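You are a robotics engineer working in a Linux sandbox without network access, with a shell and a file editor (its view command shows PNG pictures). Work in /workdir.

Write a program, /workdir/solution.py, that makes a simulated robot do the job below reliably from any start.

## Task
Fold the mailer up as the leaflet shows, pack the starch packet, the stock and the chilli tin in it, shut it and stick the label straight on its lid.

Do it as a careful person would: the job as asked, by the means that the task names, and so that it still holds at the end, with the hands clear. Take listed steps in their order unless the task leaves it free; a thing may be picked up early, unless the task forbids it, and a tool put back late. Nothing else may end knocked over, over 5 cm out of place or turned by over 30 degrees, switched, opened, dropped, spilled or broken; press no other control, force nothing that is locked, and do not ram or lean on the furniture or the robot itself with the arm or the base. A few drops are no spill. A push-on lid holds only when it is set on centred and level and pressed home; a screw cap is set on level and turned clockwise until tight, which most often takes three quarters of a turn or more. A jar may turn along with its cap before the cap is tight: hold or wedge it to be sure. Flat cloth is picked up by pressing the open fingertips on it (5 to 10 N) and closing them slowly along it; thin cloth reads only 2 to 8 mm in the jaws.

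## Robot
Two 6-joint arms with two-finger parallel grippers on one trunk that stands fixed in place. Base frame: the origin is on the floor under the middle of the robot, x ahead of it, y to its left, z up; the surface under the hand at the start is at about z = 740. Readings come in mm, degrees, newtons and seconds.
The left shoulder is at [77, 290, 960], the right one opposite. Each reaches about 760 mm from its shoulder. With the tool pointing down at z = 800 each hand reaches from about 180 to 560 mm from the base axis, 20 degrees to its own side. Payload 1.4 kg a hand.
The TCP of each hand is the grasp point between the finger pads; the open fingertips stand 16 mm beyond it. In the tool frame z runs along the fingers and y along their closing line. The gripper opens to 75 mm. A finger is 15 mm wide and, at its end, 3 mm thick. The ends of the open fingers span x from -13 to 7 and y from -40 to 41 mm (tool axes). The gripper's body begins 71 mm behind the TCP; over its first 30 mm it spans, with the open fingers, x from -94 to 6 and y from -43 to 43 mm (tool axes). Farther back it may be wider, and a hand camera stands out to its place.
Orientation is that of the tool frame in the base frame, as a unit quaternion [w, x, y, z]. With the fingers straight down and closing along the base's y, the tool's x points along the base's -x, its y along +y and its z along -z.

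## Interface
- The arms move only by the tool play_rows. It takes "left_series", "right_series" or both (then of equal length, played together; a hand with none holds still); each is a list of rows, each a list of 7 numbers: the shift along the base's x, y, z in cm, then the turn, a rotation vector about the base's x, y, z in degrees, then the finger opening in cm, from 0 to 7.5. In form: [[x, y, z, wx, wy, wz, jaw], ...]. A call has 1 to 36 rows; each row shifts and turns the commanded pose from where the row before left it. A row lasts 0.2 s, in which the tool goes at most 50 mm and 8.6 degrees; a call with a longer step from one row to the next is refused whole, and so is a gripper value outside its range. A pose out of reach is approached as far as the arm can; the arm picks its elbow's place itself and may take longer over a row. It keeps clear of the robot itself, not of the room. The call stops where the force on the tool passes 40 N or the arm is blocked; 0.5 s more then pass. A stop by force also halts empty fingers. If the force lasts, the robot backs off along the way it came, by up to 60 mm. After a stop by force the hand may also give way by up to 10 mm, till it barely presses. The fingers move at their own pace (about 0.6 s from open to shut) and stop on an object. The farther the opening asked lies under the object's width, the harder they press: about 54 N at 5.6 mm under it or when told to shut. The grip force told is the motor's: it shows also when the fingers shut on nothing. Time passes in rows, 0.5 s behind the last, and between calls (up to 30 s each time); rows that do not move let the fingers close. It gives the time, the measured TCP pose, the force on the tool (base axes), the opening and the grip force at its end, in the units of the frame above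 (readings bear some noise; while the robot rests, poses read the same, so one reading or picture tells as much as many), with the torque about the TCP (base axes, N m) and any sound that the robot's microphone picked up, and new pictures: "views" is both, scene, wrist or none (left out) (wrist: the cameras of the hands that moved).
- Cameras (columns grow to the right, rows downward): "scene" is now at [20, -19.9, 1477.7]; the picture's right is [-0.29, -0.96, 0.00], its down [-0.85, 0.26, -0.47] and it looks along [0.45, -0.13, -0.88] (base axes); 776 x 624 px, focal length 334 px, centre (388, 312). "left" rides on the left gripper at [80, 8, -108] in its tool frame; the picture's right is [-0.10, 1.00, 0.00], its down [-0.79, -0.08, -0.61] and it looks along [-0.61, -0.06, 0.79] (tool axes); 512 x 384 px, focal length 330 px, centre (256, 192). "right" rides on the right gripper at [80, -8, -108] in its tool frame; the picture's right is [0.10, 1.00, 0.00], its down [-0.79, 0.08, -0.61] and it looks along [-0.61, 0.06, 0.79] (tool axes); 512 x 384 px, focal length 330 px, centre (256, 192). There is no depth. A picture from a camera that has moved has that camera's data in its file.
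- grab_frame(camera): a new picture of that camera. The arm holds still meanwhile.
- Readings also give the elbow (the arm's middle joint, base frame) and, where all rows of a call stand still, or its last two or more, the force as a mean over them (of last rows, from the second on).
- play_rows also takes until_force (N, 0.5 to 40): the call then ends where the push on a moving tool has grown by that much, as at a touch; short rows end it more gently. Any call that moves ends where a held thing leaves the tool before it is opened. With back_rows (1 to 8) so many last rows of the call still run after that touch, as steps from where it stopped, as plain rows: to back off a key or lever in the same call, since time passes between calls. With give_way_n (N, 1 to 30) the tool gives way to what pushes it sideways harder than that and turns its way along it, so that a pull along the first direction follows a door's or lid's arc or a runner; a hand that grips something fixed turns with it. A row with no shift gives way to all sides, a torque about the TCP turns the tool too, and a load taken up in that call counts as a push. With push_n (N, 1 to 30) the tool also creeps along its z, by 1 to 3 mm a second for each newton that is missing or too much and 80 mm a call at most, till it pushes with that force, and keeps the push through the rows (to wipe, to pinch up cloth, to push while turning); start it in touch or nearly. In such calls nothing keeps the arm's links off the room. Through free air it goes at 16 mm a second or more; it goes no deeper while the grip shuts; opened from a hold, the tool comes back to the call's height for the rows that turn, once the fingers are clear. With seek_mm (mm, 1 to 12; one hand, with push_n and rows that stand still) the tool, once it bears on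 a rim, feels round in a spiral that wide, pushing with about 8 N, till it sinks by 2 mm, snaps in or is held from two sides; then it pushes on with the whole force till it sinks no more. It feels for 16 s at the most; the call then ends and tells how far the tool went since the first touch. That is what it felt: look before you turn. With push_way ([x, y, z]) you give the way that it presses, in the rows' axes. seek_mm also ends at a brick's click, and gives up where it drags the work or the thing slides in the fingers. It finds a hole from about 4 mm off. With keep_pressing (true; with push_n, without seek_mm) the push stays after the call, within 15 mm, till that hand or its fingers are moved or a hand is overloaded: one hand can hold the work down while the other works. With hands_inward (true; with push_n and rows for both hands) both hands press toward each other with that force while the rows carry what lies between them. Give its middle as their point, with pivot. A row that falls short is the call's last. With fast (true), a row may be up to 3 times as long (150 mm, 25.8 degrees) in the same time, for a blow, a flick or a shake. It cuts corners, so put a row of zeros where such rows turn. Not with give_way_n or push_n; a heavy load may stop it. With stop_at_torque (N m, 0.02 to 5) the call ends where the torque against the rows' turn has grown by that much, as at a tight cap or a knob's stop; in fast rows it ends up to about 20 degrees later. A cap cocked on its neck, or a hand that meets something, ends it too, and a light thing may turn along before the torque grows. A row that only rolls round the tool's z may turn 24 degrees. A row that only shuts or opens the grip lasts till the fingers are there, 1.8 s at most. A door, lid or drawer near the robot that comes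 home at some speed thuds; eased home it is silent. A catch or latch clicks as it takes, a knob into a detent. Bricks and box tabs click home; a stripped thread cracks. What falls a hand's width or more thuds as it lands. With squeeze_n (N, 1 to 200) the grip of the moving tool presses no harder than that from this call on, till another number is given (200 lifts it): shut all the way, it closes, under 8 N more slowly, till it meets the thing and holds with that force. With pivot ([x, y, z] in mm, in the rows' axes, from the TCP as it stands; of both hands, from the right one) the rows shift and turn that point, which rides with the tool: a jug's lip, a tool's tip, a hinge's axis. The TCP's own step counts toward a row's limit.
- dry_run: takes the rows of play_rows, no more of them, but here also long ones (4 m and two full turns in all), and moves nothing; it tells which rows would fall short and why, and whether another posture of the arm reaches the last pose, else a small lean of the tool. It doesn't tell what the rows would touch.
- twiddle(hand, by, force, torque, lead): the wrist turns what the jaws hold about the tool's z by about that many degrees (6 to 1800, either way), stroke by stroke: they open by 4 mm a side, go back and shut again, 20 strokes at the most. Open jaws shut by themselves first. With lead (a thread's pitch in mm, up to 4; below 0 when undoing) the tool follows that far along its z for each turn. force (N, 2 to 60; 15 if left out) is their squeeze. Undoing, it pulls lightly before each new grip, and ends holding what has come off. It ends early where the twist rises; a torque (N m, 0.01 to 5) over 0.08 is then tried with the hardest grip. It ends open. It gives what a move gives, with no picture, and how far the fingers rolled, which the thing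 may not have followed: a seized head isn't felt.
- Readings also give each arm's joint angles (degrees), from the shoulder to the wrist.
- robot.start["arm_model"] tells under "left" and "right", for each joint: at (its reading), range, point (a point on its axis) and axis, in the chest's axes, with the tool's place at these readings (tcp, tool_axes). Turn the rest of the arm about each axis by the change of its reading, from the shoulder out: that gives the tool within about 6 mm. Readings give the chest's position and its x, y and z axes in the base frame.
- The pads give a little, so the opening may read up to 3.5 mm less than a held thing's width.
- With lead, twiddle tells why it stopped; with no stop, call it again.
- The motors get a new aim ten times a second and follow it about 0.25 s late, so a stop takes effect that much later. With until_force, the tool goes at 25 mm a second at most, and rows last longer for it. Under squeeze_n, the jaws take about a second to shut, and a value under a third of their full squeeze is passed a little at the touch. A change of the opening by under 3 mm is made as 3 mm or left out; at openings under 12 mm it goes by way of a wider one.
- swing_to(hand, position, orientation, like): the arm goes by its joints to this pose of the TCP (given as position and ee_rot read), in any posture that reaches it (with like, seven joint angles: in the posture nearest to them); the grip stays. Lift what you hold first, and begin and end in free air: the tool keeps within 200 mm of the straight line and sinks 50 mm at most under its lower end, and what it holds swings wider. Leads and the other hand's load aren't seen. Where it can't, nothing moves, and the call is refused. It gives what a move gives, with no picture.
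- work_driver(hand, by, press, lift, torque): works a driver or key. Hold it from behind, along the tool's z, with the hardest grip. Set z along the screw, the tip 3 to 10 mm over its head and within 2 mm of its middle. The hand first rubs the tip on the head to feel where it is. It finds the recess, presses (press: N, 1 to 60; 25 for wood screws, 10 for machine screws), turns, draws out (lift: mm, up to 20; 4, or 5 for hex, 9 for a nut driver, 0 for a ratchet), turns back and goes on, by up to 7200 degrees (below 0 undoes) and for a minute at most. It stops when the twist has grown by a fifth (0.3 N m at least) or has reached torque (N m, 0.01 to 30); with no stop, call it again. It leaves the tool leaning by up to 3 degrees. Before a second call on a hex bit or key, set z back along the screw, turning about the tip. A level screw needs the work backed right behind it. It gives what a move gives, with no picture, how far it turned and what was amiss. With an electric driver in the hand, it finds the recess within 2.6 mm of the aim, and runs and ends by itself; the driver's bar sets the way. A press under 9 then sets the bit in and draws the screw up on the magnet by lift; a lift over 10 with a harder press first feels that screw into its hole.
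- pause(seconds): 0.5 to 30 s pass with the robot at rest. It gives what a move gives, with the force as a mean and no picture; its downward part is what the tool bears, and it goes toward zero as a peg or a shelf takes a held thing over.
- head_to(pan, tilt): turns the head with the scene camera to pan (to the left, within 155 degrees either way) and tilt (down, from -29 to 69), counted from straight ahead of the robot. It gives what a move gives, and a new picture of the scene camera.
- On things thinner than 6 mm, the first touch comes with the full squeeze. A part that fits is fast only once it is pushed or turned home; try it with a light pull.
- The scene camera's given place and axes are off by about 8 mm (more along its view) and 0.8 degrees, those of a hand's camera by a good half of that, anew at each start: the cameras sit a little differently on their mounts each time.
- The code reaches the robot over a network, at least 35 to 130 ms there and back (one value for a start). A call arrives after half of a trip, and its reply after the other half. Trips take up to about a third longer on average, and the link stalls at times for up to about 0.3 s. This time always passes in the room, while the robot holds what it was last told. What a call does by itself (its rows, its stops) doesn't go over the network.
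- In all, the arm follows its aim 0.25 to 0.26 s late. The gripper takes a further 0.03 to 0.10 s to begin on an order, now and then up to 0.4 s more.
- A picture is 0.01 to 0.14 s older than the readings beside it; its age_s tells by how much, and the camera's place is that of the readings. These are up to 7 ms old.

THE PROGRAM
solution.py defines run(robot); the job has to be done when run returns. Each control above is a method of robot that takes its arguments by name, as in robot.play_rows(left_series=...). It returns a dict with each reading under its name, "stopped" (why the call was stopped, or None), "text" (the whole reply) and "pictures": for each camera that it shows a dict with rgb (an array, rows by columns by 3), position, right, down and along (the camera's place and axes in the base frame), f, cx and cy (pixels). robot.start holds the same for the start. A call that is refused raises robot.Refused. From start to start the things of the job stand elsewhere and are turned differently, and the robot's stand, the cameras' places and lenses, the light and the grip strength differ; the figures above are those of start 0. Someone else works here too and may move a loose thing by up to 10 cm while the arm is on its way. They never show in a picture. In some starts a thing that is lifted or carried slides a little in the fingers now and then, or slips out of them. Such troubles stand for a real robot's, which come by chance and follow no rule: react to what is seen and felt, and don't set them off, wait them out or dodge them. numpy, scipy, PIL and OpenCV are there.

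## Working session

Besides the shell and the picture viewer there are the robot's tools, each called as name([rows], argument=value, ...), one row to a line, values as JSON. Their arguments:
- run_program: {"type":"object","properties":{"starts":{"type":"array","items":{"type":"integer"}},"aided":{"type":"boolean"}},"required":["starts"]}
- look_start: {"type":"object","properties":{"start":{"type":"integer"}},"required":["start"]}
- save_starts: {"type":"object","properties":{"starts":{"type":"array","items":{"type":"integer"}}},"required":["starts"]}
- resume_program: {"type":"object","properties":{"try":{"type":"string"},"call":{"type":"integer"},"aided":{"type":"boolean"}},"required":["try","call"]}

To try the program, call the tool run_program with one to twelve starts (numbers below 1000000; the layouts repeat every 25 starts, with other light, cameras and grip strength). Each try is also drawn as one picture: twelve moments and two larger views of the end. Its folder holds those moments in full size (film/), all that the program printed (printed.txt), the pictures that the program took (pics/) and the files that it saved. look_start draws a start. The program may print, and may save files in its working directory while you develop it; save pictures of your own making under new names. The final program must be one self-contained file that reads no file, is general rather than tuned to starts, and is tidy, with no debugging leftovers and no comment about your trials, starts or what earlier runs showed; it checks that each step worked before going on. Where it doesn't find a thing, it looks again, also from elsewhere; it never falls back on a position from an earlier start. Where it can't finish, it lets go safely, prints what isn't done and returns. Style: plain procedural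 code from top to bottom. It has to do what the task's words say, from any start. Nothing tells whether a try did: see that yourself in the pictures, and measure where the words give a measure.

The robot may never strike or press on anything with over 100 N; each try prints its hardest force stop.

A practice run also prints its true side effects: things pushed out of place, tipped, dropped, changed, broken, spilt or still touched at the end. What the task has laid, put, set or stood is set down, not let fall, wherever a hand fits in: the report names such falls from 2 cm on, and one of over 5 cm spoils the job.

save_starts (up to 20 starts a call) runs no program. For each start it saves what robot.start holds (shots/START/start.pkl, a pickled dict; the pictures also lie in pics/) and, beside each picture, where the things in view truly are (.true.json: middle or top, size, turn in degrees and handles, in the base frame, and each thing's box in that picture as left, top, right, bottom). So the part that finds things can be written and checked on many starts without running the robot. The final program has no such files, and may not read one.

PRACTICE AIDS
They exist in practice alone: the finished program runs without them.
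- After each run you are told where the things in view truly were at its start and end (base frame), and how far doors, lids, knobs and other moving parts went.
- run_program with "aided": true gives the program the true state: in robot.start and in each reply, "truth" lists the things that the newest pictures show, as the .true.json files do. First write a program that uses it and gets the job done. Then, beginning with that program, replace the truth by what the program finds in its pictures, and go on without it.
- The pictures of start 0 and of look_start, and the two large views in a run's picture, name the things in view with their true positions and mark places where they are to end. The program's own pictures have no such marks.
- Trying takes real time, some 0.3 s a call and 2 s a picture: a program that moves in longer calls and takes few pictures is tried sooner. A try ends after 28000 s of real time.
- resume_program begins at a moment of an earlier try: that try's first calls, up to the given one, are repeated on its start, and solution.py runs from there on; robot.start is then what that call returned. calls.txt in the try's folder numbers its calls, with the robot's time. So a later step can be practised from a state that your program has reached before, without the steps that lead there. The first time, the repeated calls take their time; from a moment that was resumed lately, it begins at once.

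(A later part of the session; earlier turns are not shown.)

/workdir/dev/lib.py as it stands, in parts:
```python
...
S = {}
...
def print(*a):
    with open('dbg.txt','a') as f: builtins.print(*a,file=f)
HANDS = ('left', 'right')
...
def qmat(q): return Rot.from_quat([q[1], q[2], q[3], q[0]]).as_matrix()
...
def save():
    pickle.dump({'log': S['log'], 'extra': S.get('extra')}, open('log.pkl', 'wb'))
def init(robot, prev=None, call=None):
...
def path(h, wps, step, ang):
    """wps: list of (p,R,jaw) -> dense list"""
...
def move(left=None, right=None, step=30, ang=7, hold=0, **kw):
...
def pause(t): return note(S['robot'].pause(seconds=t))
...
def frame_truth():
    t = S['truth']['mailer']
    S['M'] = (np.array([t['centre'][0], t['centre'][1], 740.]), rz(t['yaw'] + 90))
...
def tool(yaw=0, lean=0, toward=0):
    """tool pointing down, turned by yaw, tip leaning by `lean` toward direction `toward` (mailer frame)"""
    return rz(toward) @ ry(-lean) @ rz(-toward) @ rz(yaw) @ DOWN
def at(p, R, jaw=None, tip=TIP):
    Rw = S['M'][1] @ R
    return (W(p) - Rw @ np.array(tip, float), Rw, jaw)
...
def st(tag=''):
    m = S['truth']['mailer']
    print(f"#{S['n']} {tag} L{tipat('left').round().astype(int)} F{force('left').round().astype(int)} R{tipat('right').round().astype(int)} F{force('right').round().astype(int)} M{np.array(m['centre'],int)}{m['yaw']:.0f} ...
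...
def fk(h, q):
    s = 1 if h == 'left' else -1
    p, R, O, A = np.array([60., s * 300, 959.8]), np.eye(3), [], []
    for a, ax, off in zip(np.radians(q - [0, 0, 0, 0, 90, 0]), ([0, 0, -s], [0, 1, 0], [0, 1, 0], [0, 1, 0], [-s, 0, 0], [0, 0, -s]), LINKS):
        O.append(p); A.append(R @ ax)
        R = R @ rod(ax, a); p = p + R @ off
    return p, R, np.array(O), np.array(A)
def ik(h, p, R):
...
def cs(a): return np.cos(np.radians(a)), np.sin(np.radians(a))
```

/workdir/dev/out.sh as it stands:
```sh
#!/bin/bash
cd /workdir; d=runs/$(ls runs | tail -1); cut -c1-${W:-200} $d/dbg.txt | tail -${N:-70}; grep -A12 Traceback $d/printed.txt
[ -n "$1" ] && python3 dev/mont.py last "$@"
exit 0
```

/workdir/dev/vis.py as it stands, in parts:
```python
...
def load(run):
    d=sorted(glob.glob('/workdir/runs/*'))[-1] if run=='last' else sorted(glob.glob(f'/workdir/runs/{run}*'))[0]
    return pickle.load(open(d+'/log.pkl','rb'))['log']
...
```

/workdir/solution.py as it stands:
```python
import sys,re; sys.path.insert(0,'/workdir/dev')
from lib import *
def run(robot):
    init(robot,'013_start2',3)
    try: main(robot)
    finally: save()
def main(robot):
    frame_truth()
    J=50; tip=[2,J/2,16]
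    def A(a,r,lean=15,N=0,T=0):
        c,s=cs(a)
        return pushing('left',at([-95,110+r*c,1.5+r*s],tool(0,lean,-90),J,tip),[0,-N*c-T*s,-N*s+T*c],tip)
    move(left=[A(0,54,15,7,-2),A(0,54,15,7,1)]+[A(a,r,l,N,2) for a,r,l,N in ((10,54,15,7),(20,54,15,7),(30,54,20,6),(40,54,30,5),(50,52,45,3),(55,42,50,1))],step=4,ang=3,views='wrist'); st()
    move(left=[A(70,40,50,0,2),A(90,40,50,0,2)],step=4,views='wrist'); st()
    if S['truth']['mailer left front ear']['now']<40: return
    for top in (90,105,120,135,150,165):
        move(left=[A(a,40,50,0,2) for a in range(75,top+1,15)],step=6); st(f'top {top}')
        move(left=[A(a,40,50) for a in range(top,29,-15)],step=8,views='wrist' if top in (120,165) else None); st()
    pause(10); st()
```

View /workdir/pics/m2.png

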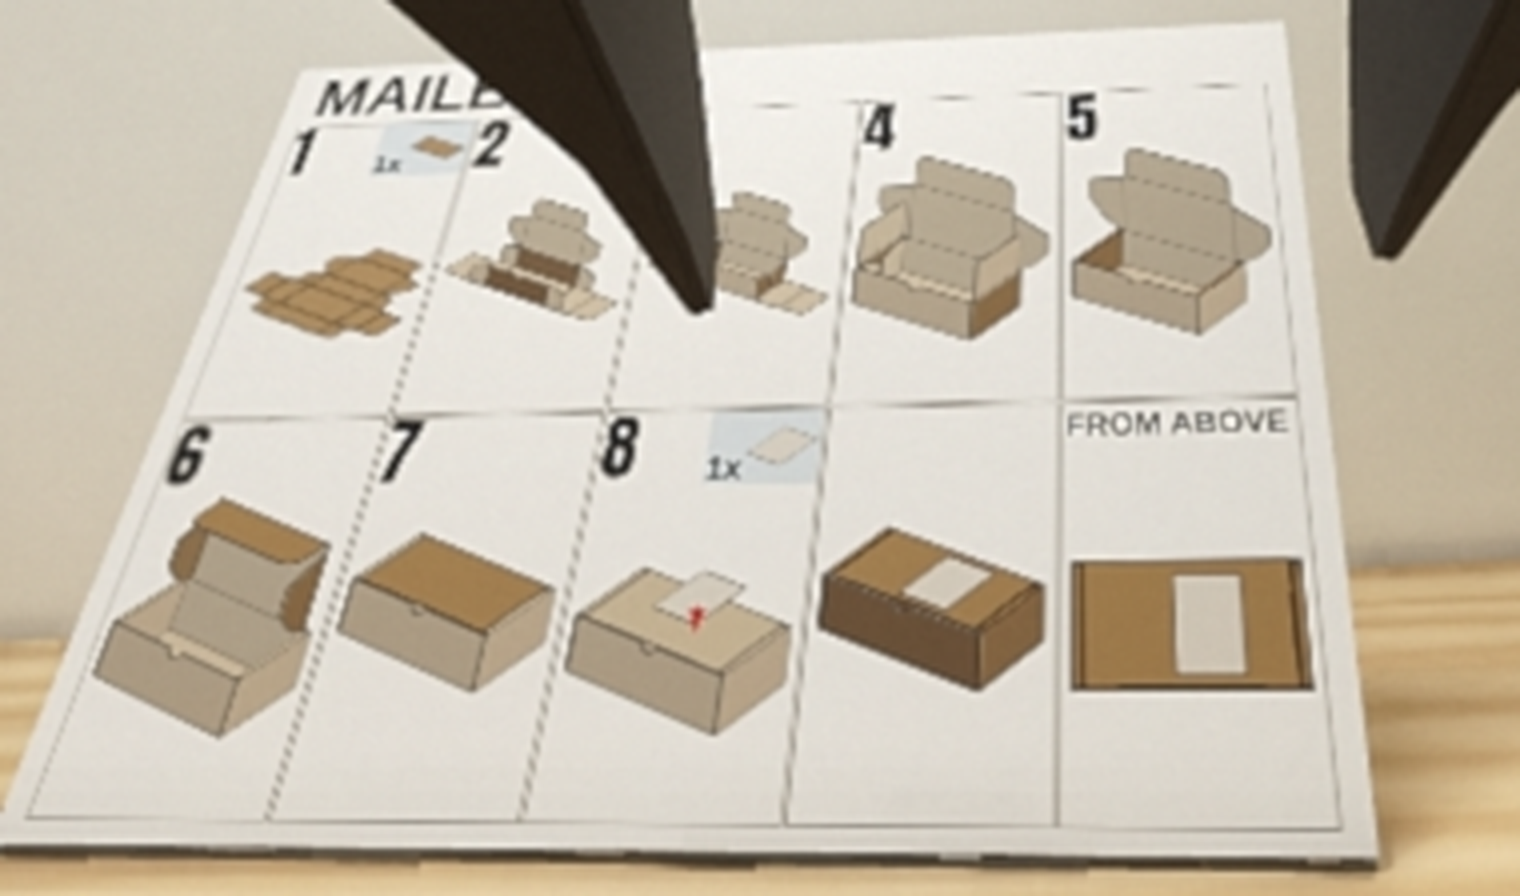

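```bash
cd /workdir; cat > dev/lag.py <<'E'
import sys; sys.path.insert(0,'/workdir/dev')
from vis import *
np.set_printoptions(precision=2)
for run in sys.argv[1:]:
    L=load(run); prev={}
    for e in L:
        r=e['r']
        if 'left_position' not in r or r['stopped']: prev={}; continue
        for h in HANDS:
            p,R=e['cmd'][h]; qc=ik(h,p,R); q=np.delete(r[h+'_joint angles'],2)
            pm=np.array(r[h+'_position']); qm=ik(h,pm,qmat(r[h+'_ee_rot']))
            if h in prev and np.abs(qc-prev[h]).max()>0.5 and pm[2]>775 and p[2]>775:
                print(run,e['n'],h[0],'dq',(qc-prev[h]).round(0),'err',(qm-qc),'dp',(pm-p).round(1))
            prev[h]=qc
E
python3 dev/lag.py 004 005 007 010 013 | cut -c1-170 | head -70
```

```text
004 4 r dq [ 10. -14.  13. -20. -49. -71.] err [ 0.12 -0.57  0.55 -0.42  0.75  0.69] dp [-0.9 -1.2 -0.1]
004 15 l dq [  0.  -1.  29. -27.   0.   0.] err [ 0.28 -0.04 -0.73  0.26  0.05 -0.06] dp [ 2.1 -3.3  2.7]
005 7 l dq [-0. -2. -1.  2. -0. -0.] err [-0.5  -9.45 -3.58 14.04 -0.53 -0.43] dp [-3.3  6.7 48.1]
005 8 l dq [-1. -1. -1.  2. -0. -1.] err [-0.51 -8.96 -3.71 13.68 -0.52 -0.45] dp [-3.6  7.1 47.2]
005 9 l dq [-1. -1. -1.  2. -0. -1.] err [-0.46 -8.6  -4.26 13.79 -0.56 -0.4 ] dp [-3.5  6.1 48.3]
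005 10 l dq [-1. -1. -1.  1. -0. -1.] err [-0.34 -8.26 -4.47 13.72 -0.52 -0.28] dp [-4.1  6.  48.4]
005 11 l dq [-1. -0. -1.  1. -0. -1.] err [-0.57 -7.84 -4.55 13.21 -0.62 -0.53] dp [-3.3  6.3 47.7]
005 12 l dq [-1. -0. -1.  1. -0. -1.] err [-0.58 -7.66 -4.87 13.22 -0.58 -0.46] dp [-2.8  5.8 49. ]
005 13 l dq [-1.  0. -1.  1. -0. -1.] err [-0.68 -7.89 -4.86 13.06 -0.72 -0.6 ] dp [-2.7  5.9 50.9]
005 14 l dq [-1.  0. -1.  0. -0. -1.] err [-0.67 -7.79 -4.98 12.96 -0.53 -0.51] dp [-2.2  5.9 51.8]
005 15 l dq [-1.  1. -1.  0. -0. -1.] err [-0.63 -7.54 -5.   12.82 -0.61 -0.56] dp [-2.6  5.6 51.5]
005 16 l dq [-1.  1. -1. -0. -0. -1.] err [-0.62 -7.38 -5.1  13.08 -0.61 -0.62] dp [-3.4  6.3 51.6]
005 17 l dq [-1.  1. -1. -0. -0. -1.] err [-0.62 -7.52 -4.98 13.24 -0.68 -0.47] dp [-4.3  6.7 52.4]
005 18 l dq [-1.  1. -1. -1. -0. -1.] err [-0.57 -7.41 -4.82 12.98 -0.67 -0.54] dp [-4.4  6.4 51.9]
005 19 l dq [-1.  1. -1. -1. -0. -1.] err [-0.59 -7.35 -4.84 12.94 -0.66 -0.56] dp [-3.8  6.  52.3]
005 20 l dq [ 19. -16.  11.  11.   5.  20.] err [-1.12 -6.39 -7.03 13.31 -1.31 -1.44] dp [ 0.7  2.6 50.9]
007 7 l dq [-0. -0. -1.  2.  0. -0.] err [ 0.27  1.16  0.02 -0.08 -0.4   0.27] dp [-4.5  0.8 -7.1]
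007 8 l dq [-0. -0. -1.  2.  0. -0.] err [ 0.31  0.94  0.31 -0.15 -0.39  0.31] dp [-5.2  1.3 -6.8]
007 9 l dq [-1.  0. -2.  2.  0. -1.] err [ 0.13  0.85  0.37 -0.11 -0.38  0.12] dp [-4.3  2.1 -6.5]
007 10 l dq [-1.  0. -2.  2.  0. -1.] err [ 0.22  0.6   0.3  -0.12 -0.21  0.13] dp [-3.6  1.  -4.8]
007 11 l dq [-1.  1. -2.  2.  0. -1.] err [ 0.22  0.12  0.24 -0.05 -0.27  0.3 ] dp [-2.9 -0.3 -1.7]
007 12 l dq [-1.  1. -2.  1.  0. -1.] err [ 0.3  -0.6   0.53 -0.2  -0.32  0.3 ] dp [-2.9 -1.4  1.7]
007 13 l dq [-1.  1. -2.  1.  0. -1.] err [ 0.15 -0.57  0.25  0.06 -0.32  0.15] dp [-1.7 -1.1  2.7]
007 14 l dq [-1.  1. -2.  1.  0. -1.] err [ 0.15 -0.56  0.13  0.18 -0.33  0.15] dp [-1.6 -1.3  3.2]
007 15 l dq [-1.  1. -2.  1.  0. -1.] err [ 0.12 -0.27 -0.43  0.44 -0.33  0.12] dp [-0.5 -2.2  3.4]
007 16 l dq [-1.  1. -2.  1.  0. -1.] err [ 0.12 -0.04 -0.54  0.33 -0.33  0.2 ] dp [-0.2 -2.6  2.2]
007 17 l dq [-1.  2. -2.  1.  0. -1.] err [ 0.27 -0.72  0.62 -0.14 -0.33  0.27] dp [-3.  -1.3  2.5]
007 18 l dq [-1.  2. -2.  1.  0. -1.] err [ 0.25 -0.89  0.73 -0.19 -0.22  0.25] dp [-2.6 -1.1  3.4]
007 19 l dq [ 10. -19.  25.  -7.   0.  10.] err [-0.18  1.01 -0.8   0.76 -0.42 -0.43] dp [-0.1  0.4 -2.7]
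010 11 l dq [ 0. -1. -0.  1. -0.  0.] err [-0.04  1.23 -0.14 -0.01  0.89 -0.42] dp [-2.7  3.  -8.8]
010 12 l dq [ 0. -1. -0.  1. -0.  0.] err [ 0.02  1.08 -0.09 -0.07  0.88 -0.31] dp [-2.4  2.5 -8. ]
010 13 l dq [ 0. -1. -0.  1. -0.  0.] err [-0.05  0.9   0.21 -0.31  0.88 -0.23] dp [-2.5  2.9 -7.9]
010 14 l dq [-6.  2. -4.  6.  0. -7.] err [ 0.25 -0.31 -0.2  -0.05  0.55  0.31] dp [ 1.8 -0.3  1.8]
010 15 l dq [ -1.   8.  -2.  -0. -14.  -4.] err [-0.12 -0.24 -0.61  0.29  0.55 -0.14] dp [3.1 2.3 2.2]
010 22 l dq [ 0. -1. -0.  1. -0.  0.] err [-1.27  0.9  -0.53 -0.97  2.62 -0.86] dp [  5.4  14.7 -10.8]
010 23 l dq [ 0. -1. -0.  1. -0.  0.] err [-1.26  0.87 -0.36 -1.2   2.61 -0.95] dp [  5.4  14.7 -11.3]
010 24 l dq [ 0. -1. -0.  1. -0.  0.] err [-1.2   1.1  -0.45 -1.25  2.62 -0.93] dp [  5.4  14.2 -12.6]
010 25 l dq [ 0. -1. -0.  1. -0.  0.] err [-1.15  1.07 -0.73 -0.76  2.6  -1.08] dp [  5.4  13.9 -11.1]
010 26 l dq [ 1. -2.  0.  0. -0.  1.] err [-1.42  0.95 -1.06 -0.01  2.66 -1.11] dp [ 6.  15.8 -8.6]
010 27 l dq [ -6.  20. -19.  31. -26. -31.] err [-0.52 -0.49 -1.11  0.18  1.    0.82] dp [4.5 5.  3.8]
010 28 l dq [ 1.  5. -5.  9. -4. -9.] err [-1.36 -3.74  2.44 -5.13  2.25  6.38] dp [ 5.7 11.2  7.9]
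010 29 l dq [  3. -10.  13. -21.   2.  18.] err [-0.87 -1.28 -0.04  0.09 -0.33  3.19] dp [ 5.2  4.7 11.2]
010 30 l dq [  4.  -9.  11. -19.   3.  18.] err [-0.3   0.29 -0.03 -0.45  1.19  0.74] dp [ 1.   3.1 -4.9]
010 31 l dq [  4.  -3.   5. -12.  -0.  10.] err [-0.3   0.44 -0.9   0.7   1.46  0.04] dp [ 3.   3.2 -3.6]
010 32 l dq [  3.  -1.   4. -11.   0.   9.] err [-0.31  0.54 -1.08  1.68  1.41 -0.75] dp [ 2.3  3.3 -3.9]
010 33 l dq [ -9.   1. -14.  38.   1. -26.] err [-0.03 -0.92  0.17 -1.16  1.33  1.75] dp [2.1 1.4 1.5]
013 6 l dq [ 1. -1. -1.  2.  0.  1.] err [-1.07  0.94  0.29  0.61  3.02 -1.44] dp [ 2.1 16.9 -8.9]
013 7 l dq [ 1. -0. -1.  1.  0.  1.] err [-1.19  0.61  0.5   1.08  4.01 -1.51] dp [ 2.4 21.  -8.5]
013 8 l dq [ 1.  0. -1.  1.  0.  1.] err [-1.4   0.14  0.51  2.06  4.91 -1.68] dp [ 2.9 25.7 -6.4]
013 9 l dq [ 1.  1. -1.  0.  0.  1.] err [-1.68 -0.5   0.43  3.34  5.52 -2.02] dp [ 3.1 30.2 -2.6]
013 11 l dq [-5.  0.  5. -4. -1. -5.] err [ 0.   -0.65 -0.47  2.27  3.08 -0.06] dp [0.8 9.4 3. ]
013 12 l dq [ 3. -1. -2. -1. -6.  4.] err [-1.77 -0.7  -0.78  6.44  8.63 -2.16] dp [ 4.6 38.8 -2.4]
013 13 l dq [-3.  1.  2.  1.  6. -4.] err [ 0.3  -0.6  -0.69  0.93  0.72  0.25] dp [ 2.3 -1.2  5.1]
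013 14 l dq [  1.  -1.   2.  -8. -13.   4.] err [ 0.31  0.4  -0.79  1.21  0.69  0.16] dp [-0.7 -0.  -0.8]
013 15 l dq [-1.  1. -2.  8. 13. -4.] err [ 0.09 -0.67 -0.45  0.45  0.24  0.1 ] dp [ 2.9 -1.5  5.1]
013 16 l dq [ -1.   0.   5. -15. -21.   3.] err [ 0.21 -0.89 -0.49  0.79  0.84  0.26] dp [ 2.9 -1.1  5.3]
013 17 l dq [ 1. -0. -5. 15. 21. -3.] err [ 0.23 -0.75 -0.74  0.92  0.05  0.36] dp [ 2.3 -3.   6.8]
013 18 l dq [ -3.   3.   8. -23. -28.   4.] err [ 0.24 -0.67 -0.8   1.48  0.41 -0.16] dp [ 1.7 -1.5  5. ]
013 19 l dq [ 3. -3. -8. 23. 28. -4.] err [ 0.25 -0.65 -0.56  0.92  0.31  0.22] dp [ 1.3 -1.6  5.4]
013 20 l dq [ -5.   7.  10. -32. -35.   4.] err [ 0.09 -0.58 -1.03  1.5   0.41 -0.48] dp [ 4.  -1.5  4.5]
013 21 l dq [  5.  -7. -10.  32.  35.  -4.] err [ 0.1  -0.77 -0.53  0.88  0.24  0.09] dp [ 2.  -1.1  6. ]
```

```bash
cd /workdir; cat runs/015_start2/dbg.txt; cat runs/015_start2/calls.txt | cut -c1-120; cat runs/013_start2/solution.py | sed -n 7,30p
```

```text
#4  L[-94 121  72] F[1 7 8] R[-68 -71   2] F[-2 -3 23] M[405 -50 742]-97,0 LFE=57
#5  L[-92  91  68] F[1 2 2] R[-68 -71   2] F[-2 -4 23] M[405 -50 742]-97,0 LFE=92
#6 top 90 L[-94  92  67] F[-1  2  1] R[-68 -71   2] F[-1 -2 23] M[405 -50 742]-97,0 LFE=89
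#7  L[-94 129  42] F[-3  0  2] R[-68 -71   2] F[-2 -3 24] M[405 -50 742]-97,0 LFE=46
#8 top 105 L[-97  84  59] F[-1  2 -1] R[-68 -71   2] F[-2 -3 23] M[405 -50 742]-97,0 LFE=102
#9  L[-96 128  43] F[0 0 0] R[-68 -71   2] F[-2 -2 23] M[405 -50 742]-97,0 LFE=51
#10 top 120 L[-95  75  58] F[-1  1  1] R[-68 -71   2] F[-2 -3 24] M[405 -50 742]-97,0 LFE=117
#11  L[-96 128  42] F[-1 -1  1] R[-68 -71   2] F[-2 -2 23] M[405 -50 742]-97,0 LFE=59
#12 top 135 L[-97  67  51] F[-2  1  4] R[-68 -71   2] F[-1 -2 24] M[405 -50 742]-97,0 LFE=133
#13  L[-96 128  42] F[-2 -1  2] R[-68 -71   2] F[-2 -2 24] M[405 -50 742]-97,0 LFE=68
#14 top 150 L[-96  61  45] F[-2  1  3] R[-68 -71   2] F[-2 -2 23] M[405 -50 742]-97,0 LFE=151
#15  L[-94 128  43] F[ 0 -1  1] R[-68 -71   2] F[-2 -2 24] M[405 -50 742]-97,0 LFE=78
#16 top 165 L[-97  57  34] F[0 0 2] R[-68 -71   2] F[-2 -2 24] M[405 -50 742]-97,0 LFE=171
#17  L[-95 128  44] F[-2  0  2] R[-68 -71   2] F[-1 -3 24] M[405 -50 742]-97,0 LFE=88
#18  L[-95 128  44] F[-2  0  2] R[-68 -71   2] F[-1 -2 24] M[405 -50 742]-97,0 LFE=88
1 4.0 s play_rows
2 7.8 s play_rows
3 10.6 s play_rows
4 16.2 s play_rows
5 18.2 s play_rows
6 19.6 s play_rows
7 22.0 s play_rows
8 24.7 s play_rows
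9 27.5 s play_rows
10 30.7 s play_rows
11 33.9 s play_rows
12 37.4 s play_rows
13 41.0 s play_rows
14 45.0 s play_rows
15 49.0 s play_rows
16 53.3 s play_rows
17 57.7 s play_rows
18 68.2 s pause
def main(robot):
    frame_truth()
    J=50; tip=[2,J/2,16]
    def A(a,r,lean=15): return at([-95,110+r*np.cos(np.radians(a)),1.5+r*np.sin(np.radians(a))],tool(0,lean,-90),J,tip)
    def B(v,z,lean=15): return at([-95,v,z],tool(0,lean,-90),J,tip)
    RR=tool(0,0,0)
    move(left=[at([-40,200,180],tool(),J),B(178,100),B(178,12)], right=[at([0,-200,160],tool(),75),at([-70,-70,100],RR),at([-70,-70,12],RR)],views='both'); st()
    move(right=[at([-70,-70,-35],RR)],left=[B(178,-6)],step=3); st()
    move(left=[B(178,-3),B(148,-3)],step=3,views='both'); st()
    for a in (15,30,45,60,75,90):
        move(left=[A(a,40)],step=3,views='wrist' if a in(30,60,90) else None); st(f'a={a}')
    if S['truth']['mailer left front ear']['now']<10: return
    for top in (90,105,120,135,150,165):
        move(left=[A(a,40,15+max(0,a-90)/2) for a in range(60,top+1,15)],step=6); st(f'top {top}')
        move(left=[A(a,40,15+max(0,a-90)/2) for a in range(top,29,-15)],step=8,views='wrist' if top in (120,165) else None); st()
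    pause(10); st()
```

```bash
cd /workdir; cat > solution.py <<'E'
import sys,re; sys.path.insert(0,'/workdir/dev')
from lib import *
def run(robot):
    init(robot,'015_start2',17)
    try: main(robot)
    finally: save()
def main(robot):
    frame_truth()
    def A(a,r=42,off=3):
        c,s=cs(a)
        return at([-95,110+r*c-off*s,1.5+r*s+off*c],tool(0,10,-90),0)
    move(left=[at([-95,140,100],tool(0,30,-90),50),at([-95,90,90],tool(0,10,-90),0),A(115)]); st()
    for low in (60,30,0):
        move(left=[A(a) for a in range(105,low-1,-15)],step=6,views='wrist'); st(f'low {low}')
        move(left=[A(a) for a in range(low,121,15)],step=8,views='wrist'); st()
E
```

```text
(no output)
```

resume_program(try="015_start2", call=17, aided=true)

```text
start 2: the program ran to its end; ended at 78 s after 7 calls; force stops 0; side effects: kit box is still touched; kit box front is still touched; kit box right front ear is still touched; picture: runs/016_start2/film.png
truly, at the start (base frame, mm): mailer middle [405.0, -50.0, 741.0], turned -97.0 degrees; starch packet middle [488.0, 336.0, 754.0], turned -97.0 degrees; mailer inside top [409.0, -51.0, 743.0], turned -97.0 degrees; stock middle [575.0, 320.0, 754.0], turned -97.0 degrees; chilli tin middle [398.0, 352.0, 754.0], turned -100.0 degrees; label middle [483.0, -454.0, 815.0], turned -75.0 degrees; mailer front wall middle [308.0, -38.0, 741.0], turned to 0.0 degrees (shut 90.0, open 0.0); mailer right front ear middle [292.0, -174.0, 741.0], turned to -0.0 degrees (shut 90.0, open 0.0); mailer left inner wall middle [434.0, 177.0, 741.0], turned to 0.0 degrees (shut 90.0, open 0.0); mailer left front ear middle [327.0, 99.0, 741.0], turned to -0.0 degrees (shut 90.0, open 0.0); mailer left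 wall top middle [429.0, 138.0, 741.0], turned to 0.0 degrees (shut 90.0, open 0.0); mailer left outer wall middle [424.0, 99.0, 741.0], turned to 0.0 degrees (shut 90.0, open 0.0); mailer right outer wall middle [386.0, -199.0, 741.0], turned to 0.0 degrees (shut 90.0, open 0.0); white goods tray middle [485.0, 337.0, 747.0], turned -100.0 degrees; mailer right wall top middle [381.0, -239.0, 741.0], turned to 0.0 degrees (shut 90.0, open 0.0); mailer back wall middle [502.0, -63.0, 741.0], turned to -0.0 degrees (shut 90.0, open 0.0)
truly, at the end (base frame, mm): mailer middle [405.0, -50.0, 742.0], turned -97.0 degrees; starch packet middle [488.0, 336.0, 754.0], turned -97.0 degrees; mailer inside top [409.0, -51.0, 743.0], turned -97.0 degrees; chilli tin middle [398.0, 352.0, 754.0], turned -100.0 degrees; mailer left front ear middle [326.0, 93.0, 758.0], turned to 36.9 degrees (shut 90.0, open 0.0); mailer right front ear middle [292.0, -174.0, 741.0], turned to 0.0 degrees (shut 90.0, open 0.0); mailer front wall middle [308.0, -38.0, 741.0], turned to 0.1 degrees (shut 90.0, open 0.0); mailer right outer wall middle [386.0, -199.0, 742.0], turned to 0.0 degrees (shut 90.0, open 0.0); mailer left outer wall middle [424.0, 99.0, 742.0], turned to 0.0 degrees (shut 90.0, open 0.0); mailer right wall top middle [381.0, -238.0, 742.0], turned to -0.0 degrees (shut 90.0, open 0.0); mailer left wall top middle [429.0, 138.0, 742.0], turned to -0.0 degrees (shut 90.0, open 0.0); mailer right inner wall middle [376.0, -277.0, 742.0], turned to -0.0 degrees (shut 90.0, open 0.0); mailer left inner wall middle [434.0, 177.0, 742.0], turned to -0.0 degrees (shut 90.0, open 0.0); mailer right back ear middle [484.0, -199.0, 742.0], turned to -0.0 degrees (shut 90.0, open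 0.0); mailer back wall middle [502.0, -62.0, 742.0], turned to -0.1 degrees (shut 90.0, open 0.0); mailer left back ear middle [518.0, 74.0, 742.0], turned to -0.0 degrees (shut 90.0, open 0.0)
truly, parts that move: mailer front wall turns from 90 (shut) to 0 (open) degrees: 0 at the start, 0 to 0.1 on the way, 0.1 at the end; mailer right front ear turns from 90 (shut) to 0 (open) degrees: -0 at the start, -0 to -0 on the way, 0 at the end; mailer left inner wall turns from 90 (shut) to 0 (open) degrees: 0 at the start, 0 to 0 on the way, -0 at the end; mailer left front ear turns from 90 (shut) to 0 (open) degrees: -0 at the start, -0 to 170.6 on the way, 36.9 at the end; mailer left wall top turns from 90 (shut) to 0 (open) degrees: 0 at the start, 0 to 0 on the way, -0 at the end; mailer left outer wall turns from 90 (shut) to 0 (open) degrees: 0 at the start, 0 to 0 on the way, 0 at the end; mailer right outer wall turns from 90 (shut) to 0 (open) degrees: 0 at the start, 0 to 0 on the way, 0 at the end; mailer right wall top turns from 90 (shut) to 0 (open) degrees: 0 at the start, 0 to 0 on the way, -0 at the end
```

```bash
cd /workdir; dev/out.sh
```

```text
#18  L[-93  88  45] F[-1  0  2] R[-68 -71   2] F[-1 -2 23] M[405 -50 742]-97,0 LFE=88
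#19 low 60 L[-98 128  37] F[ 3 -2  0] R[-68 -71   2] F[-1 -2 23] M[405 -50 742]-97,0 LFE=52
#20  L[-98  89  40] F[-4  2  1] R[-68 -71   2] F[-2 -2 23] M[405 -50 742]-97,0 LFE=69
#21 low 30 L[-95 145  26] F[ 0 -1  1] R[-68 -71   2] F[-1 -3 24] M[405 -50 742]-97,0 LFE=28
#22  L[-98  89  39] F[-2  2  0] R[-68 -71   2] F[-2 -3 24] M[405 -50 742]-97,0 LFE=58
#23 low 0 L[-94 151  10] F[ 0 -1  2] R[-68 -71   2] F[-2 -2 23] M[405 -50 742]-97,0 LFE=7
#24  L[-97  89  38] F[-2  2  0] R[-68 -71   2] F[-2 -1 23] M[405 -50 742]-97,0 LFE=37
```

```bash
cd /workdir; cat > solution.py <<'E'
import sys,re; sys.path.insert(0,'/workdir/dev')
from lib import *
def run(robot):
    init(robot,'016_start2',24)
    try: main(robot)
    finally: save()
def main(robot):
    frame_truth()
    def A(a,r=42,off=3):
        c,s=cs(a)
        return at([-95,110+r*c-off*s,1.5+r*s+off*c],tool(0,10,-90),0)
    J=50; tip=[2,J/2,16]
    def B(a,r=40,lean=50):
        c,s=cs(a)
        return at([-95,110+r*c,1.5+r*s],tool(0,lean,-90),J,tip)
    def back(): move(left=[at([-95,90,90],tool(0,10,-90),0),at([-95,180,80],tool(0,50,-90),J,tip),B(10,70),B(15,40)],views='wrist'); st()
    def front(): move(left=[B(10,70),at([-95,180,80],tool(0,50,-90),J,tip),at([-95,90,90],tool(0,10,-90),0),A(115)],views='wrist'); st()
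    back()
    for top in (75,100,125):
        move(left=[B(a) for a in range(25,top+1,25)],step=8,views='wrist'); st(f'top {top}')
        if top==100: pause(20); st()
        move(left=[B(a) for a in range(top,24,-25)],step=10,views='wrist'); st()
    front()
    for low in (45,15):
        move(left=[A(a) for a in range(105,low-1,-15)],step=8,views='wrist'); st(f'low {low}')
        move(left=[A(a) for a in range(low,121,15)],step=10,views='wrist'); st()
E
```

```text
(no output)
```

resume_program(try="016_start2", call=24, aided=true)

```text
start 2: the program ran to its end; ended at 131 s after 13 calls; force stops 0; side effects: kit box is still touched; kit box front is still touched; kit box right front ear is still touched; picture: runs/017_start2/film.png
truly, at the start (base frame, mm): mailer middle [405.0, -50.0, 741.0], turned -97.0 degrees; starch packet middle [488.0, 336.0, 754.0], turned -97.0 degrees; mailer inside top [409.0, -51.0, 743.0], turned -97.0 degrees; stock middle [575.0, 320.0, 754.0], turned -97.0 degrees; chilli tin middle [398.0, 352.0, 754.0], turned -100.0 degrees; label middle [483.0, -454.0, 815.0], turned -75.0 degrees; mailer front wall middle [308.0, -38.0, 741.0], turned to 0.0 degrees (shut 90.0, open 0.0); mailer right front ear middle [292.0, -174.0, 741.0], turned to -0.0 degrees (shut 90.0, open 0.0); mailer left inner wall middle [434.0, 177.0, 741.0], turned to 0.0 degrees (shut 90.0, open 0.0); mailer left front ear middle [327.0, 99.0, 741.0], turned to -0.0 degrees (shut 90.0, open 0.0); mailer left wall top middle [429.0, 138.0, 741.0], turned to 0.0 degrees (shut 90.0, open 0.0); mailer left outer wall middle [424.0, 99.0, 741.0], turned to 0.0 degrees (shut 90.0, open 0.0); mailer right outer wall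 middle [386.0, -199.0, 741.0], turned to 0.0 degrees (shut 90.0, open 0.0); white goods tray middle [485.0, 337.0, 747.0], turned -100.0 degrees; mailer right wall top middle [381.0, -239.0, 741.0], turned to 0.0 degrees (shut 90.0, open 0.0); mailer back wall middle [502.0, -63.0, 741.0], turned to -0.0 degrees (shut 90.0, open 0.0)
truly, at the end (base frame, mm): mailer middle [405.0, -50.0, 742.0], turned -97.0 degrees; starch packet middle [488.0, 336.0, 754.0], turned -97.0 degrees; mailer inside top [409.0, -50.0, 743.0], turned -97.0 degrees; chilli tin middle [398.0, 352.0, 754.0], turned -100.0 degrees; mailer left front ear middle [326.0, 93.0, 758.0], turned to 36.9 degrees (shut 90.0, open 0.0); mailer right front ear middle [292.0, -174.0, 741.0], turned to 0.0 degrees (shut 90.0, open 0.0); mailer front wall middle [308.0, -37.0, 741.0], turned to 0.1 degrees (shut 90.0, open 0.0); mailer right outer wall middle [386.0, -199.0, 742.0], turned to 0.1 degrees (shut 90.0, open 0.0); mailer left outer wall middle [424.0, 99.0, 742.0], turned to -0.0 degrees (shut 90.0, open 0.0); mailer right wall top middle [381.0, -238.0, 742.0], turned to -0.0 degrees (shut 90.0, open 0.0); mailer left wall top middle [429.0, 138.0, 742.0], turned to -0.0 degrees (shut 90.0, open 0.0); mailer left inner wall middle [434.0, 177.0, 742.0], turned to -0.0 degrees (shut 90.0, open 0.0); mailer right inner wall middle [376.0, -277.0, 742.0], turned to -0.0 degrees (shut 90.0, open 0.0); mailer right back ear middle [484.0, -199.0, 742.0], turned to -0.0 degrees (shut 90.0, open 0.0); mailer back wall middle [503.0, -62.0, 742.0], turned to -0.1 degrees (shut 90.0, open 0.0); mailer left back ear middle [518.0, 74.0, 742.0], turned to -0.0 degrees (shut 90.0, open 0.0)
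truly, parts that move: mailer front wall turns from 90 (shut) to 0 (open) degrees: 0 at the start, 0 to 0.1 on the way, 0.1 at the end; mailer right front ear turns from 90 (shut) to 0 (open) degrees: -0 at the start, -0 to -0 on the way, 0 at the end; mailer left inner wall turns from 90 (shut) to 0 (open) degrees: 0 at the start, 0 to 0 on the way, -0 at the end; mailer left front ear turns from 90 (shut) to 0 (open) degrees: -0 at the start, -0 to 120.2 on the way, 36.9 at the end; mailer left wall top turns from 90 (shut) to 0 (open) degrees: 0 at the start, 0 to 0 on the way, -0 at the end; mailer left outer wall turns from 90 (shut) to 0 (open) degrees: 0 at the start, 0 to 0 on the way, -0 at the end; mailer right outer wall turns from 90 (shut) to 0 (open) degrees: 0 at the start, 0 to 0.1 on the way, 0.1 at the end; mailer right wall top turns from 90 (shut) to 0 (open) degrees: 0 at the start, 0 to 0 on the way, -0 at the end
```

```bash
cd /workdir; dev/out.sh
```

```text
#25  L[-90 135  33] F[0 0 2] R[-68 -71   2] F[ 0 -2 23] M[405 -50 742]-97,0 LFE=37
#26 top 75 L[-96 107  56] F[ 4  1 -2] R[-68 -71   2] F[-1 -3 23] M[405 -50 742]-97,0 LFE=65
#27  L[-95 131  39] F[-2  0  1] R[-68 -71   2] F[ 0 -2 24] M[405 -50 742]-97,0 LFE=57
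#28 top 100 L[-97  92  57] F[ 1  1 -1] R[-68 -71   2] F[-1 -2 24] M[405 -50 742]-97,0 LFE=90
#29  L[-97  91  58] F[ 2  1 -1] R[-68 -70   2] F[-1 -2 23] M[405 -50 742]-97,0 LFE=91
#30  L[-95 131  40] F[ 1 -1  0] R[-68 -70   2] F[-1 -2 24] M[405 -50 742]-97,0 LFE=57
#31 top 125 L[-93  73  57] F[0 0 3] R[-68 -70   2] F[ 0 -2 23] M[405 -50 742]-97,0 LFE=120
#32  L[-96 130  40] F[-2  0  1] R[-68 -70   2] F[-1 -2 24] M[405 -50 742]-97,0 LFE=57
#33  L[-93  89  45] F[-1  2  2] R[-68 -70   2] F[-2 -3 23] M[405 -50 742]-97,0 LFE=57
#34 low 45 L[-96 138  32] F[ 4 -3 -2] R[-68 -70   2] F[ 0 -3 23] M[405 -50 742]-97,0 LFE=38
#35  L[-97  91  40] F[-3  3  0] R[-68 -70   2] F[ 0 -2 23] M[405 -50 742]-97,0 LFE=38
#36 low 15 L[-93 148  20] F[ 0 -1  2] R[-68 -70   2] F[ 0 -2 24] M[405 -50 742]-97,0 LFE=20
#37  L[-98  90  39] F[-3  3  1] R[-68 -70   2] F[ 0 -1 24] M[405 -50 742]-97,0 LFE=37
```

```bash
cd /workdir
cat > solution.py <<'E'
import sys,re; sys.path.insert(0,'/workdir/dev')
from lib import *
def run(robot):
    init(robot)
    try: main(robot)
    finally: save()
def main(robot):
    S['M']=(np.array([400.,0,740]),np.eye(3))
    g=np.random.default_rng(1)
    for i in range(10):
        w={}
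        for h,s in (('left',1),('right',-1)):
            w[h]=at([g.uniform(-80,60),s*g.uniform(130,220),g.uniform(130,170)],tool(s*g.uniform(-60,20),g.uniform(0,35),-s*g.uniform(0,100)),50)
        move(left=[w['left']],right=[w['right']])
        for k in range(3):
            ws={}
            for h in HANDS:
                q=ik(h,*w[h][:2])+g.choice([-1,1],6)*g.uniform(1.5,3,6)*(k+1)/2
                ws[h]=[(*fk(h,q)[:2],50)]
            move(**ws,step=8)
E
```

```text
(no output)
```

run_program(starts=[2,7,9])

```text
start 2: the program ran to its end; ended at 68 s after 40 calls; force stops 0; side effects: none; picture: runs/018_start2/film.png
truly, at the start (base frame, mm): mailer middle [405.0, -50.0, 741.0], turned -97.0 degrees; starch packet middle [488.0, 336.0, 754.0], turned -97.0 degrees; mailer inside top [409.0, -51.0, 743.0], turned -97.0 degrees; stock middle [575.0, 320.0, 754.0], turned -97.0 degrees; chilli tin middle [398.0, 352.0, 754.0], turned -100.0 degrees; label middle [483.0, -454.0, 815.0], turned -75.0 degrees; mailer front wall middle [308.0, -38.0, 741.0], turned to 0.0 degrees (shut 90.0, open 0.0); mailer right front ear middle [292.0, -174.0, 741.0], turned to -0.0 degrees (shut 90.0, open 0.0); mailer left inner wall middle [434.0, 177.0, 741.0], turned to 0.0 degrees (shut 90.0, open 0.0); mailer left front ear middle [327.0, 99.0, 741.0], turned to -0.0 degrees (shut 90.0, open 0.0); mailer left wall top middle [429.0, 138.0, 741.0], turned to 0.0 degrees (shut 90.0, open 0.0); mailer left outer wall middle [424.0, 99.0, 741.0], turned to 0.0 degrees (shut 90.0, open 0.0); mailer right outer wall middle [386.0, -199.0, 741.0], turned to 0.0 degrees (shut 90.0, open 0.0); white goods tray middle [485.0, 337.0, 747.0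], turned -100.0 degrees; mailer right wall top middle [381.0, -239.0, 741.0], turned to 0.0 degrees (shut 90.0, open 0.0); mailer back wall middle [502.0, -63.0, 741.0], turned to -0.0 degrees (shut 90.0, open 0.0)
truly, at the end (base frame, mm): mailer middle [405.0, -50.0, 741.0], turned -97.0 degrees; starch packet middle [488.0, 336.0, 754.0], turned -97.0 degrees; mailer inside top [409.0, -51.0, 743.0], turned -97.0 degrees; stock middle [575.0, 320.0, 754.0], turned -97.0 degrees; chilli tin middle [398.0, 352.0, 754.0], turned -100.0 degrees; label middle [483.0, -454.0, 815.0], turned -75.0 degrees; mailer left inner wall middle [434.0, 177.0, 741.0], turned to 0.0 degrees (shut 90.0, open 0.0); mailer left wall top middle [429.0, 138.0, 741.0], turned to 0.0 degrees (shut 90.0, open 0.0); mailer left outer wall middle [424.0, 99.0, 741.0], turned to 0.0 degrees (shut 90.0, open 0.0); mailer left back ear middle [518.0, 74.0, 741.0], turned to 0.0 degrees (shut 90.0, open 0.0); mailer left front ear middle [327.0, 99.0, 741.0], turned to -0.0 degrees (shut 90.0, open 0.0); mailer right outer wall middle [386.0, -199.0, 741.0], turned to 0.0 degrees (shut 90.0, open 0.0); mailer right front ear middle [292.0, -174.0, 741.0], turned to -0.0 degrees (shut 90.0, open 0.0); mailer right wall top middle [381.0, -239.0, 741.0], turned to 0.0 degrees (shut 90.0, open 0.0); mailer front wall middle [308.0, -38.0, 741.0], turned to 0.0 degrees (shut 90.0, open 0.0); mailer right back ear middle [483.0, -199.0, 741.0], turned to 0.0 degrees (shut 90.0, open 0.0)
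truly, parts that move: mailer front wall turns from 90 (shut) to 0 (open) degrees: 0 at the start, 0 to 0 on the way, 0 at the end; mailer right front ear turns from 90 (shut) to 0 (open) degrees: -0 at the start, -0 to -0 on the way, -0 at the end; mailer left inner wall turns from 90 (shut) to 0 (open) degrees: 0 at the start, 0 to 0 on the way, 0 at the end; mailer left front ear turns from 90 (shut) to 0 (open) degrees: -0 at the start, -0 to -0 on the way, -0 at the end; mailer left wall top turns from 90 (shut) to 0 (open) degrees: 0 at the start, 0 to 0 on the way, 0 at the end; mailer left outer wall turns from 90 (shut) to 0 (open) degrees: 0 at the start, 0 to 0 on the way, 0 at the end; mailer right outer wall turns from 90 (shut) to 0 (open) degrees: 0 at the start, 0 to 0 on the way, 0 at the end; mailer right wall top turns from 90 (shut) to 0 (open) degrees: 0 at the start, 0 to 0 on the way, 0 at the end

start 7: the program ran to its end; ended at 69 s after 40 calls; force stops 0; side effects: none; picture: runs/018_start7/film.png
truly, at the start (base frame, mm): mailer middle [407.0, 20.0, 741.0], turned -102.0 degrees; starch packet middle [406.0, 382.0, 754.0], turned -80.0 degrees; mailer inside top [410.0, 19.0, 743.0], turned -102.0 degrees; stock middle [495.0, 393.0, 754.0], turned -80.0 degrees; chilli tin middle [316.0, 370.0, 754.0], turned -83.0 degrees; label middle [415.0, -372.0, 815.0], turned -76.0 degrees; mailer left front ear middle [341.0, 175.0, 741.0], turned to -0.0 degrees (shut 90.0, open 0.0); label feeder middle [450.0, -363.0, 777.0], turned -76.0 degrees; mailer left wall top middle [447.0, 205.0, 741.0], turned to 0.0 degrees (shut 90.0, open 0.0); mailer left inner wall middle [455.0, 244.0, 741.0], turned to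 0.0 degrees (shut 90.0, open 0.0); mailer left outer wall middle [439.0, 166.0, 741.0], turned to 0.0 degrees (shut 90.0, open 0.0); white goods tray middle [403.0, 381.0, 747.0], turned -83.0 degrees; mailer right inner wall middle [358.0, -204.0, 741.0], turned to 0.0 degrees (shut 90.0, open 0.0); mailer front wall middle [311.0, 41.0, 741.0], turned to 0.0 degrees (shut 90.0, open 0.0); mailer right wall top middle [366.0, -166.0, 741.0], turned to 0.0 degrees (shut 90.0, open 0.0); mailer left back ear middle [530.0, 134.0, 741.0], turned to 0.0 degrees (shut 90.0, open 0.0)
truly, at the end (base frame, mm): mailer middle [407.0, 20.0, 741.0], turned -102.0 degrees; starch packet middle [406.0, 382.0, 754.0], turned -80.0 degrees; mailer inside top [410.0, 19.0, 743.0], turned -102.0 degrees; stock middle [495.0, 393.0, 754.0], turned -80.0 degrees; chilli tin middle [316.0, 370.0, 754.0], turned -83.0 degrees; label middle [415.0, -372.0, 815.0], turned -76.0 degrees; mailer left outer wall middle [439.0, 166.0, 741.0], turned to 0.0 degrees (shut 90.0, open 0.0); mailer left wall top middle [447.0, 205.0, 741.0], turned to 0.0 degrees (shut 90.0, open 0.0); mailer left inner wall middle [455.0, 244.0, 741.0], turned to 0.0 degrees (shut 90.0, open 0.0); mailer left front ear middle [341.0, 175.0, 741.0], turned to -0.0 degrees (shut 90.0, open 0.0); mailer left back ear middle [530.0, 134.0, 741.0], turned to 0.0 degrees (shut 90.0, open 0.0); mailer right outer wall middle [375.0, -127.0, 741.0], turned to 0.0 degrees (shut 90.0, open 0.0); mailer right wall top middle [366.0, -166.0, 741.0], turned to 0.0 degrees (shut 90.0, open 0.0); mailer right inner wall middle [358.0, -204.0, 741.0], turned to 0.0 degrees (shut 90.0, open 0.0); mailer right back ear middle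 [472.0, -135.0, 741.0], turned to 0.0 degrees (shut 90.0, open 0.0); mailer right front ear middle [283.0, -94.0, 741.0], turned to -0.0 degrees (shut 90.0, open 0.0)
truly, parts that move: mailer left front ear turns from 90 (shut) to 0 (open) degrees: -0 at the start, -0 to -0 on the way, -0 at the end; mailer left wall top turns from 90 (shut) to 0 (open) degrees: 0 at the start, 0 to 0 on the way, 0 at the end; mailer left inner wall turns from 90 (shut) to 0 (open) degrees: 0 at the start, 0 to 0 on the way, 0 at the end; mailer left outer wall turns from 90 (shut) to 0 (open) degrees: 0 at the start, 0 to 0 on the way, 0 at the end; mailer right inner wall turns from 90 (shut) to 0 (open) degrees: 0 at the start, 0 to 0 on the way, 0 at the end; mailer front wall turns from 90 (shut) to 0 (open) degrees: 0 at the start, 0 to 0 on the way, 0 at the end; mailer right wall top turns from 90 (shut) to 0 (open) degrees: 0 at the start, 0 to 0 on the way, 0 at the end; mailer left back ear turns from 90 (shut) to 0 (open) degrees: 0 at the start, 0 to 0 on the way, 0 at the end

start 9: the program ran to its end; ended at 71 s after 40 calls; force stops 0; side effects: none; picture: runs/018_start9/film.png
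truly, at the start (base frame, mm): mailer middle [354.0, 17.0, 741.0], turned -91.0 degrees; starch packet middle [410.0, 423.0, 754.0], turned -108.0 degrees; mailer inside top [358.0, 17.0, 743.0], turned -91.0 degrees; stock middle [493.0, 391.0, 754.0], turned -108.0 degrees; chilli tin middle [325.0, 456.0, 754.0], turned -111.0 degrees; label middle [417.0, -340.0, 815.0], turned -78.0 degrees; label feeder middle [452.0, -333.0, 777.0], turned -78.0 degrees; mailer right inner wall middle [350.0, -212.0, 741.0], turned to 0.0 degrees (shut 90.0, open 0.0); mailer right wall top middle [350.0, -173.0, 741.0], turned to 0.0 degrees (shut 90.0, open 0.0); mailer right outer wall middle [351.0, -133.0, 741.0], turned to 0.0 degrees (shut 90.0, open 0.0); mailer right back ear middle [448.0, -123.0, 741.0], turned to 0.0 degrees (shut 90.0, open 0.0); mailer right front ear middle [255.0, -119.0, 741.0], turned to -0.0 degrees (shut 90.0, open 0.0); mailer right lid wing middle [546.0, -116.0, 741.0], turned to 0.0 degrees (shut 90.0, open 0.0); mailer left inner wall middle [358.0, 246.0, 741.0], turned to 0.0 degrees (shut 90.0, open 0.0); mailer left wall top middle [357.0, 206.0, 741.0], turned to 0.0 degrees (shut 90.0, open 0.0); mailer left front ear middle [260.0, 156.0, 741.0], turned to -0.0 degrees (shut 90.0, open 0.0)
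truly, at the end (base frame, mm): mailer middle [354.0, 17.0, 741.0], turned -91.0 degrees; starch packet middle [410.0, 423.0, 754.0], turned -108.0 degrees; mailer inside top [358.0, 17.0, 743.0], turned -91.0 degrees; stock middle [493.0, 391.0, 754.0], turned -108.0 degrees; chilli tin middle [325.0, 456.0, 754.0], turned -111.0 degrees; label middle [417.0, -340.0, 815.0], turned -78.0 degrees; mailer left back ear middle [453.0, 152.0, 741.0], turned to 0.0 degrees (shut 90.0, open 0.0); mailer left outer wall middle [357.0, 167.0, 741.0], turned to 0.0 degrees (shut 90.0, open 0.0); mailer left wall top middle [357.0, 206.0, 741.0], turned to 0.0 degrees (shut 90.0, open 0.0); mailer left inner wall middle [358.0, 246.0, 741.0], turned to 0.0 degrees (shut 90.0, open 0.0); mailer left lid wing middle [551.0, 142.0, 741.0], turned to 0.0 degrees (shut 90.0, open 0.0); mailer right outer wall middle [351.0, -133.0, 741.0], turned to 0.0 degrees (shut 90.0, open 0.0); mailer right wall top middle [350.0, -173.0, 741.0], turned to 0.0 degrees (shut 90.0, open 0.0); mailer right back ear middle [448.0, -123.0, 741.0], turned to 0.0 degrees (shut 90.0, open 0.0); mailer right inner wall middle [350.0, -212.0, 741.0], turned to 0.0 degrees (shut 90.0, open 0.0); mailer back wall middle [452.0, 15.0, 741.0], turned to -0.0 degrees (shut 90.0, open 0.0)
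truly, parts that move: mailer right inner wall turns from 90 (shut) to 0 (open) degrees: 0 at the start, 0 to 0 on the way, 0 at the end; mailer right wall top turns from 90 (shut) to 0 (open) degrees: 0 at the start, 0 to 0 on the way, 0 at the end; mailer right outer wall turns from 90 (shut) to 0 (open) degrees: 0 at the start, 0 to 0 on the way, 0 at the end; mailer right back ear turns from 90 (shut) to 0 (open) degrees: 0 at the start, 0 to 0 on the way, 0 at the end; mailer right front ear turns from 90 (shut) to 0 (open) degrees: -0 at the start, -0 to -0 on the way, -0 at the end; mailer right lid wing turns from 90 (shut) to 0 (open) degrees: 0 at the start, 0 to 0 on the way, 0 at the end; mailer left inner wall turns from 90 (shut) to 0 (open) degrees: 0 at the start, 0 to 0 on the way, 0 at the end; mailer left wall top turns from 90 (shut) to 0 (open) degrees: 0 at the start, 0 to 0 on the way, 0 at the end
```

```bash
cd /workdir; cat > dev/lag.py <<'E'
import sys; sys.path.insert(0,'/workdir/dev')
from vis import *
np.set_printoptions(precision=2)
for run in sys.argv[1:]:
  L=load(run)
  for h in HANDS:
    prev=None; D=[];E=[];Q=[];F=[]
    for e in L:
        r=e['r']
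        p,R=e['cmd'][h]; qc=ik(h,p,R)
        pm=np.array(r[h+'_position']); qm=ik(h,pm,qmat(r[h+'_ee_rot']))
        if prev is not None: D.append(qc-prev);E.append(qm-qc);Q.append(qc);F.append(pm-p)
        prev=qc
    D,E,Q,F=map(np.array,(D,E,Q,F))
    out=[]
    for j in range(6):
        m=np.abs(D[:,j])>2
        A=np.c_[np.ones(m.sum()),-np.sign(D[m,j])]; c=np.linalg.lstsq(A,E[m,j],rcond=None)[0]
        out.append([*c,np.std(E[m,j]-A@c)])
    out=np.array(out); print(run,h,'bias',out[:,0],'band',out[:,1],'res',out[:,2],'raw mm',F.mean(0),F.std(0))
E
python3 dev/lag.py 018 019 020
```

```text
018 left bias [ 0.07  0.26 -0.31  0.13  0.09  0.13] band [0.17 0.62 0.24 0.27 0.28 0.27] res [0.11 0.22 0.17 0.19 0.16 0.15] raw mm [ 0.74 -0.66 -0.26] [2.19 1.47 3.46]
018 right bias [-0.07  0.15 -0.14 -0.01 -0.01 -0.01] band [0.12 0.68 0.38 0.36 0.3  0.27] res [0.19 0.36 0.49 0.29 0.17 0.13] raw mm [ 0.9  -0.07 -1.22] [2.17 1.64 3.99]Traceback (most recent call last):
  File "/workdir/dev/lag.py", line 5, in <module>
    L=load(run)
  File "/workdir/dev/vis.py", line 6, in load
    d=sorted(glob.glob('/workdir/runs/*'))[-1] if run=='last' else sorted(glob.glob(f'/workdir/runs/{run}*'))[0]
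                                                                   ~~~~~~~~~~~~~~~~~~~~~~~~~~~~~~~~~~~~~~~~~~^^^
IndexError: list index out of range
```

```bash
cd /workdir; python3 dev/lag.py 018_start7 018_start9; cat runs/018_start*/dbg.txt 2>/dev/null | head
```

```text
018_start7 left bias [ 0.08  0.16 -0.17 -0.02  0.02  0.16] band [0.2  0.64 0.37 0.22 0.32 0.29] res [0.1  0.25 0.29 0.19 0.26 0.18] raw mm [ 0.45 -0.72 -0.17] [1.97 1.27 3.45]
018_start7 right bias [-0.1   0.08 -0.16  0.01 -0.03 -0.11] band [0.19 0.6  0.37 0.32 0.27 0.32] res [0.14 0.22 0.29 0.28 0.2  0.16] raw mm [ 0.66 -0.3  -1.25] [2.49 1.45 4.14]
018_start9 left bias [ 0.01  0.14 -0.06 -0.02 -0.03  0.08] band [0.2  0.62 0.44 0.16 0.33 0.3 ] res [0.08 0.21 0.33 0.24 0.23 0.14] raw mm [ 0.26 -0.38 -0.15] [2.15 1.44 3.18]
018_start9 right bias [-0.14 -0.01  0.08 -0.07  0.02 -0.1 ] band [0.16 0.6  0.49 0.2  0.33 0.31] res [0.11 0.24 0.21 0.24 0.15 0.17] raw mm [ 0.49 -0.76 -1.3 ] [2.73 1.37 4.39]
```

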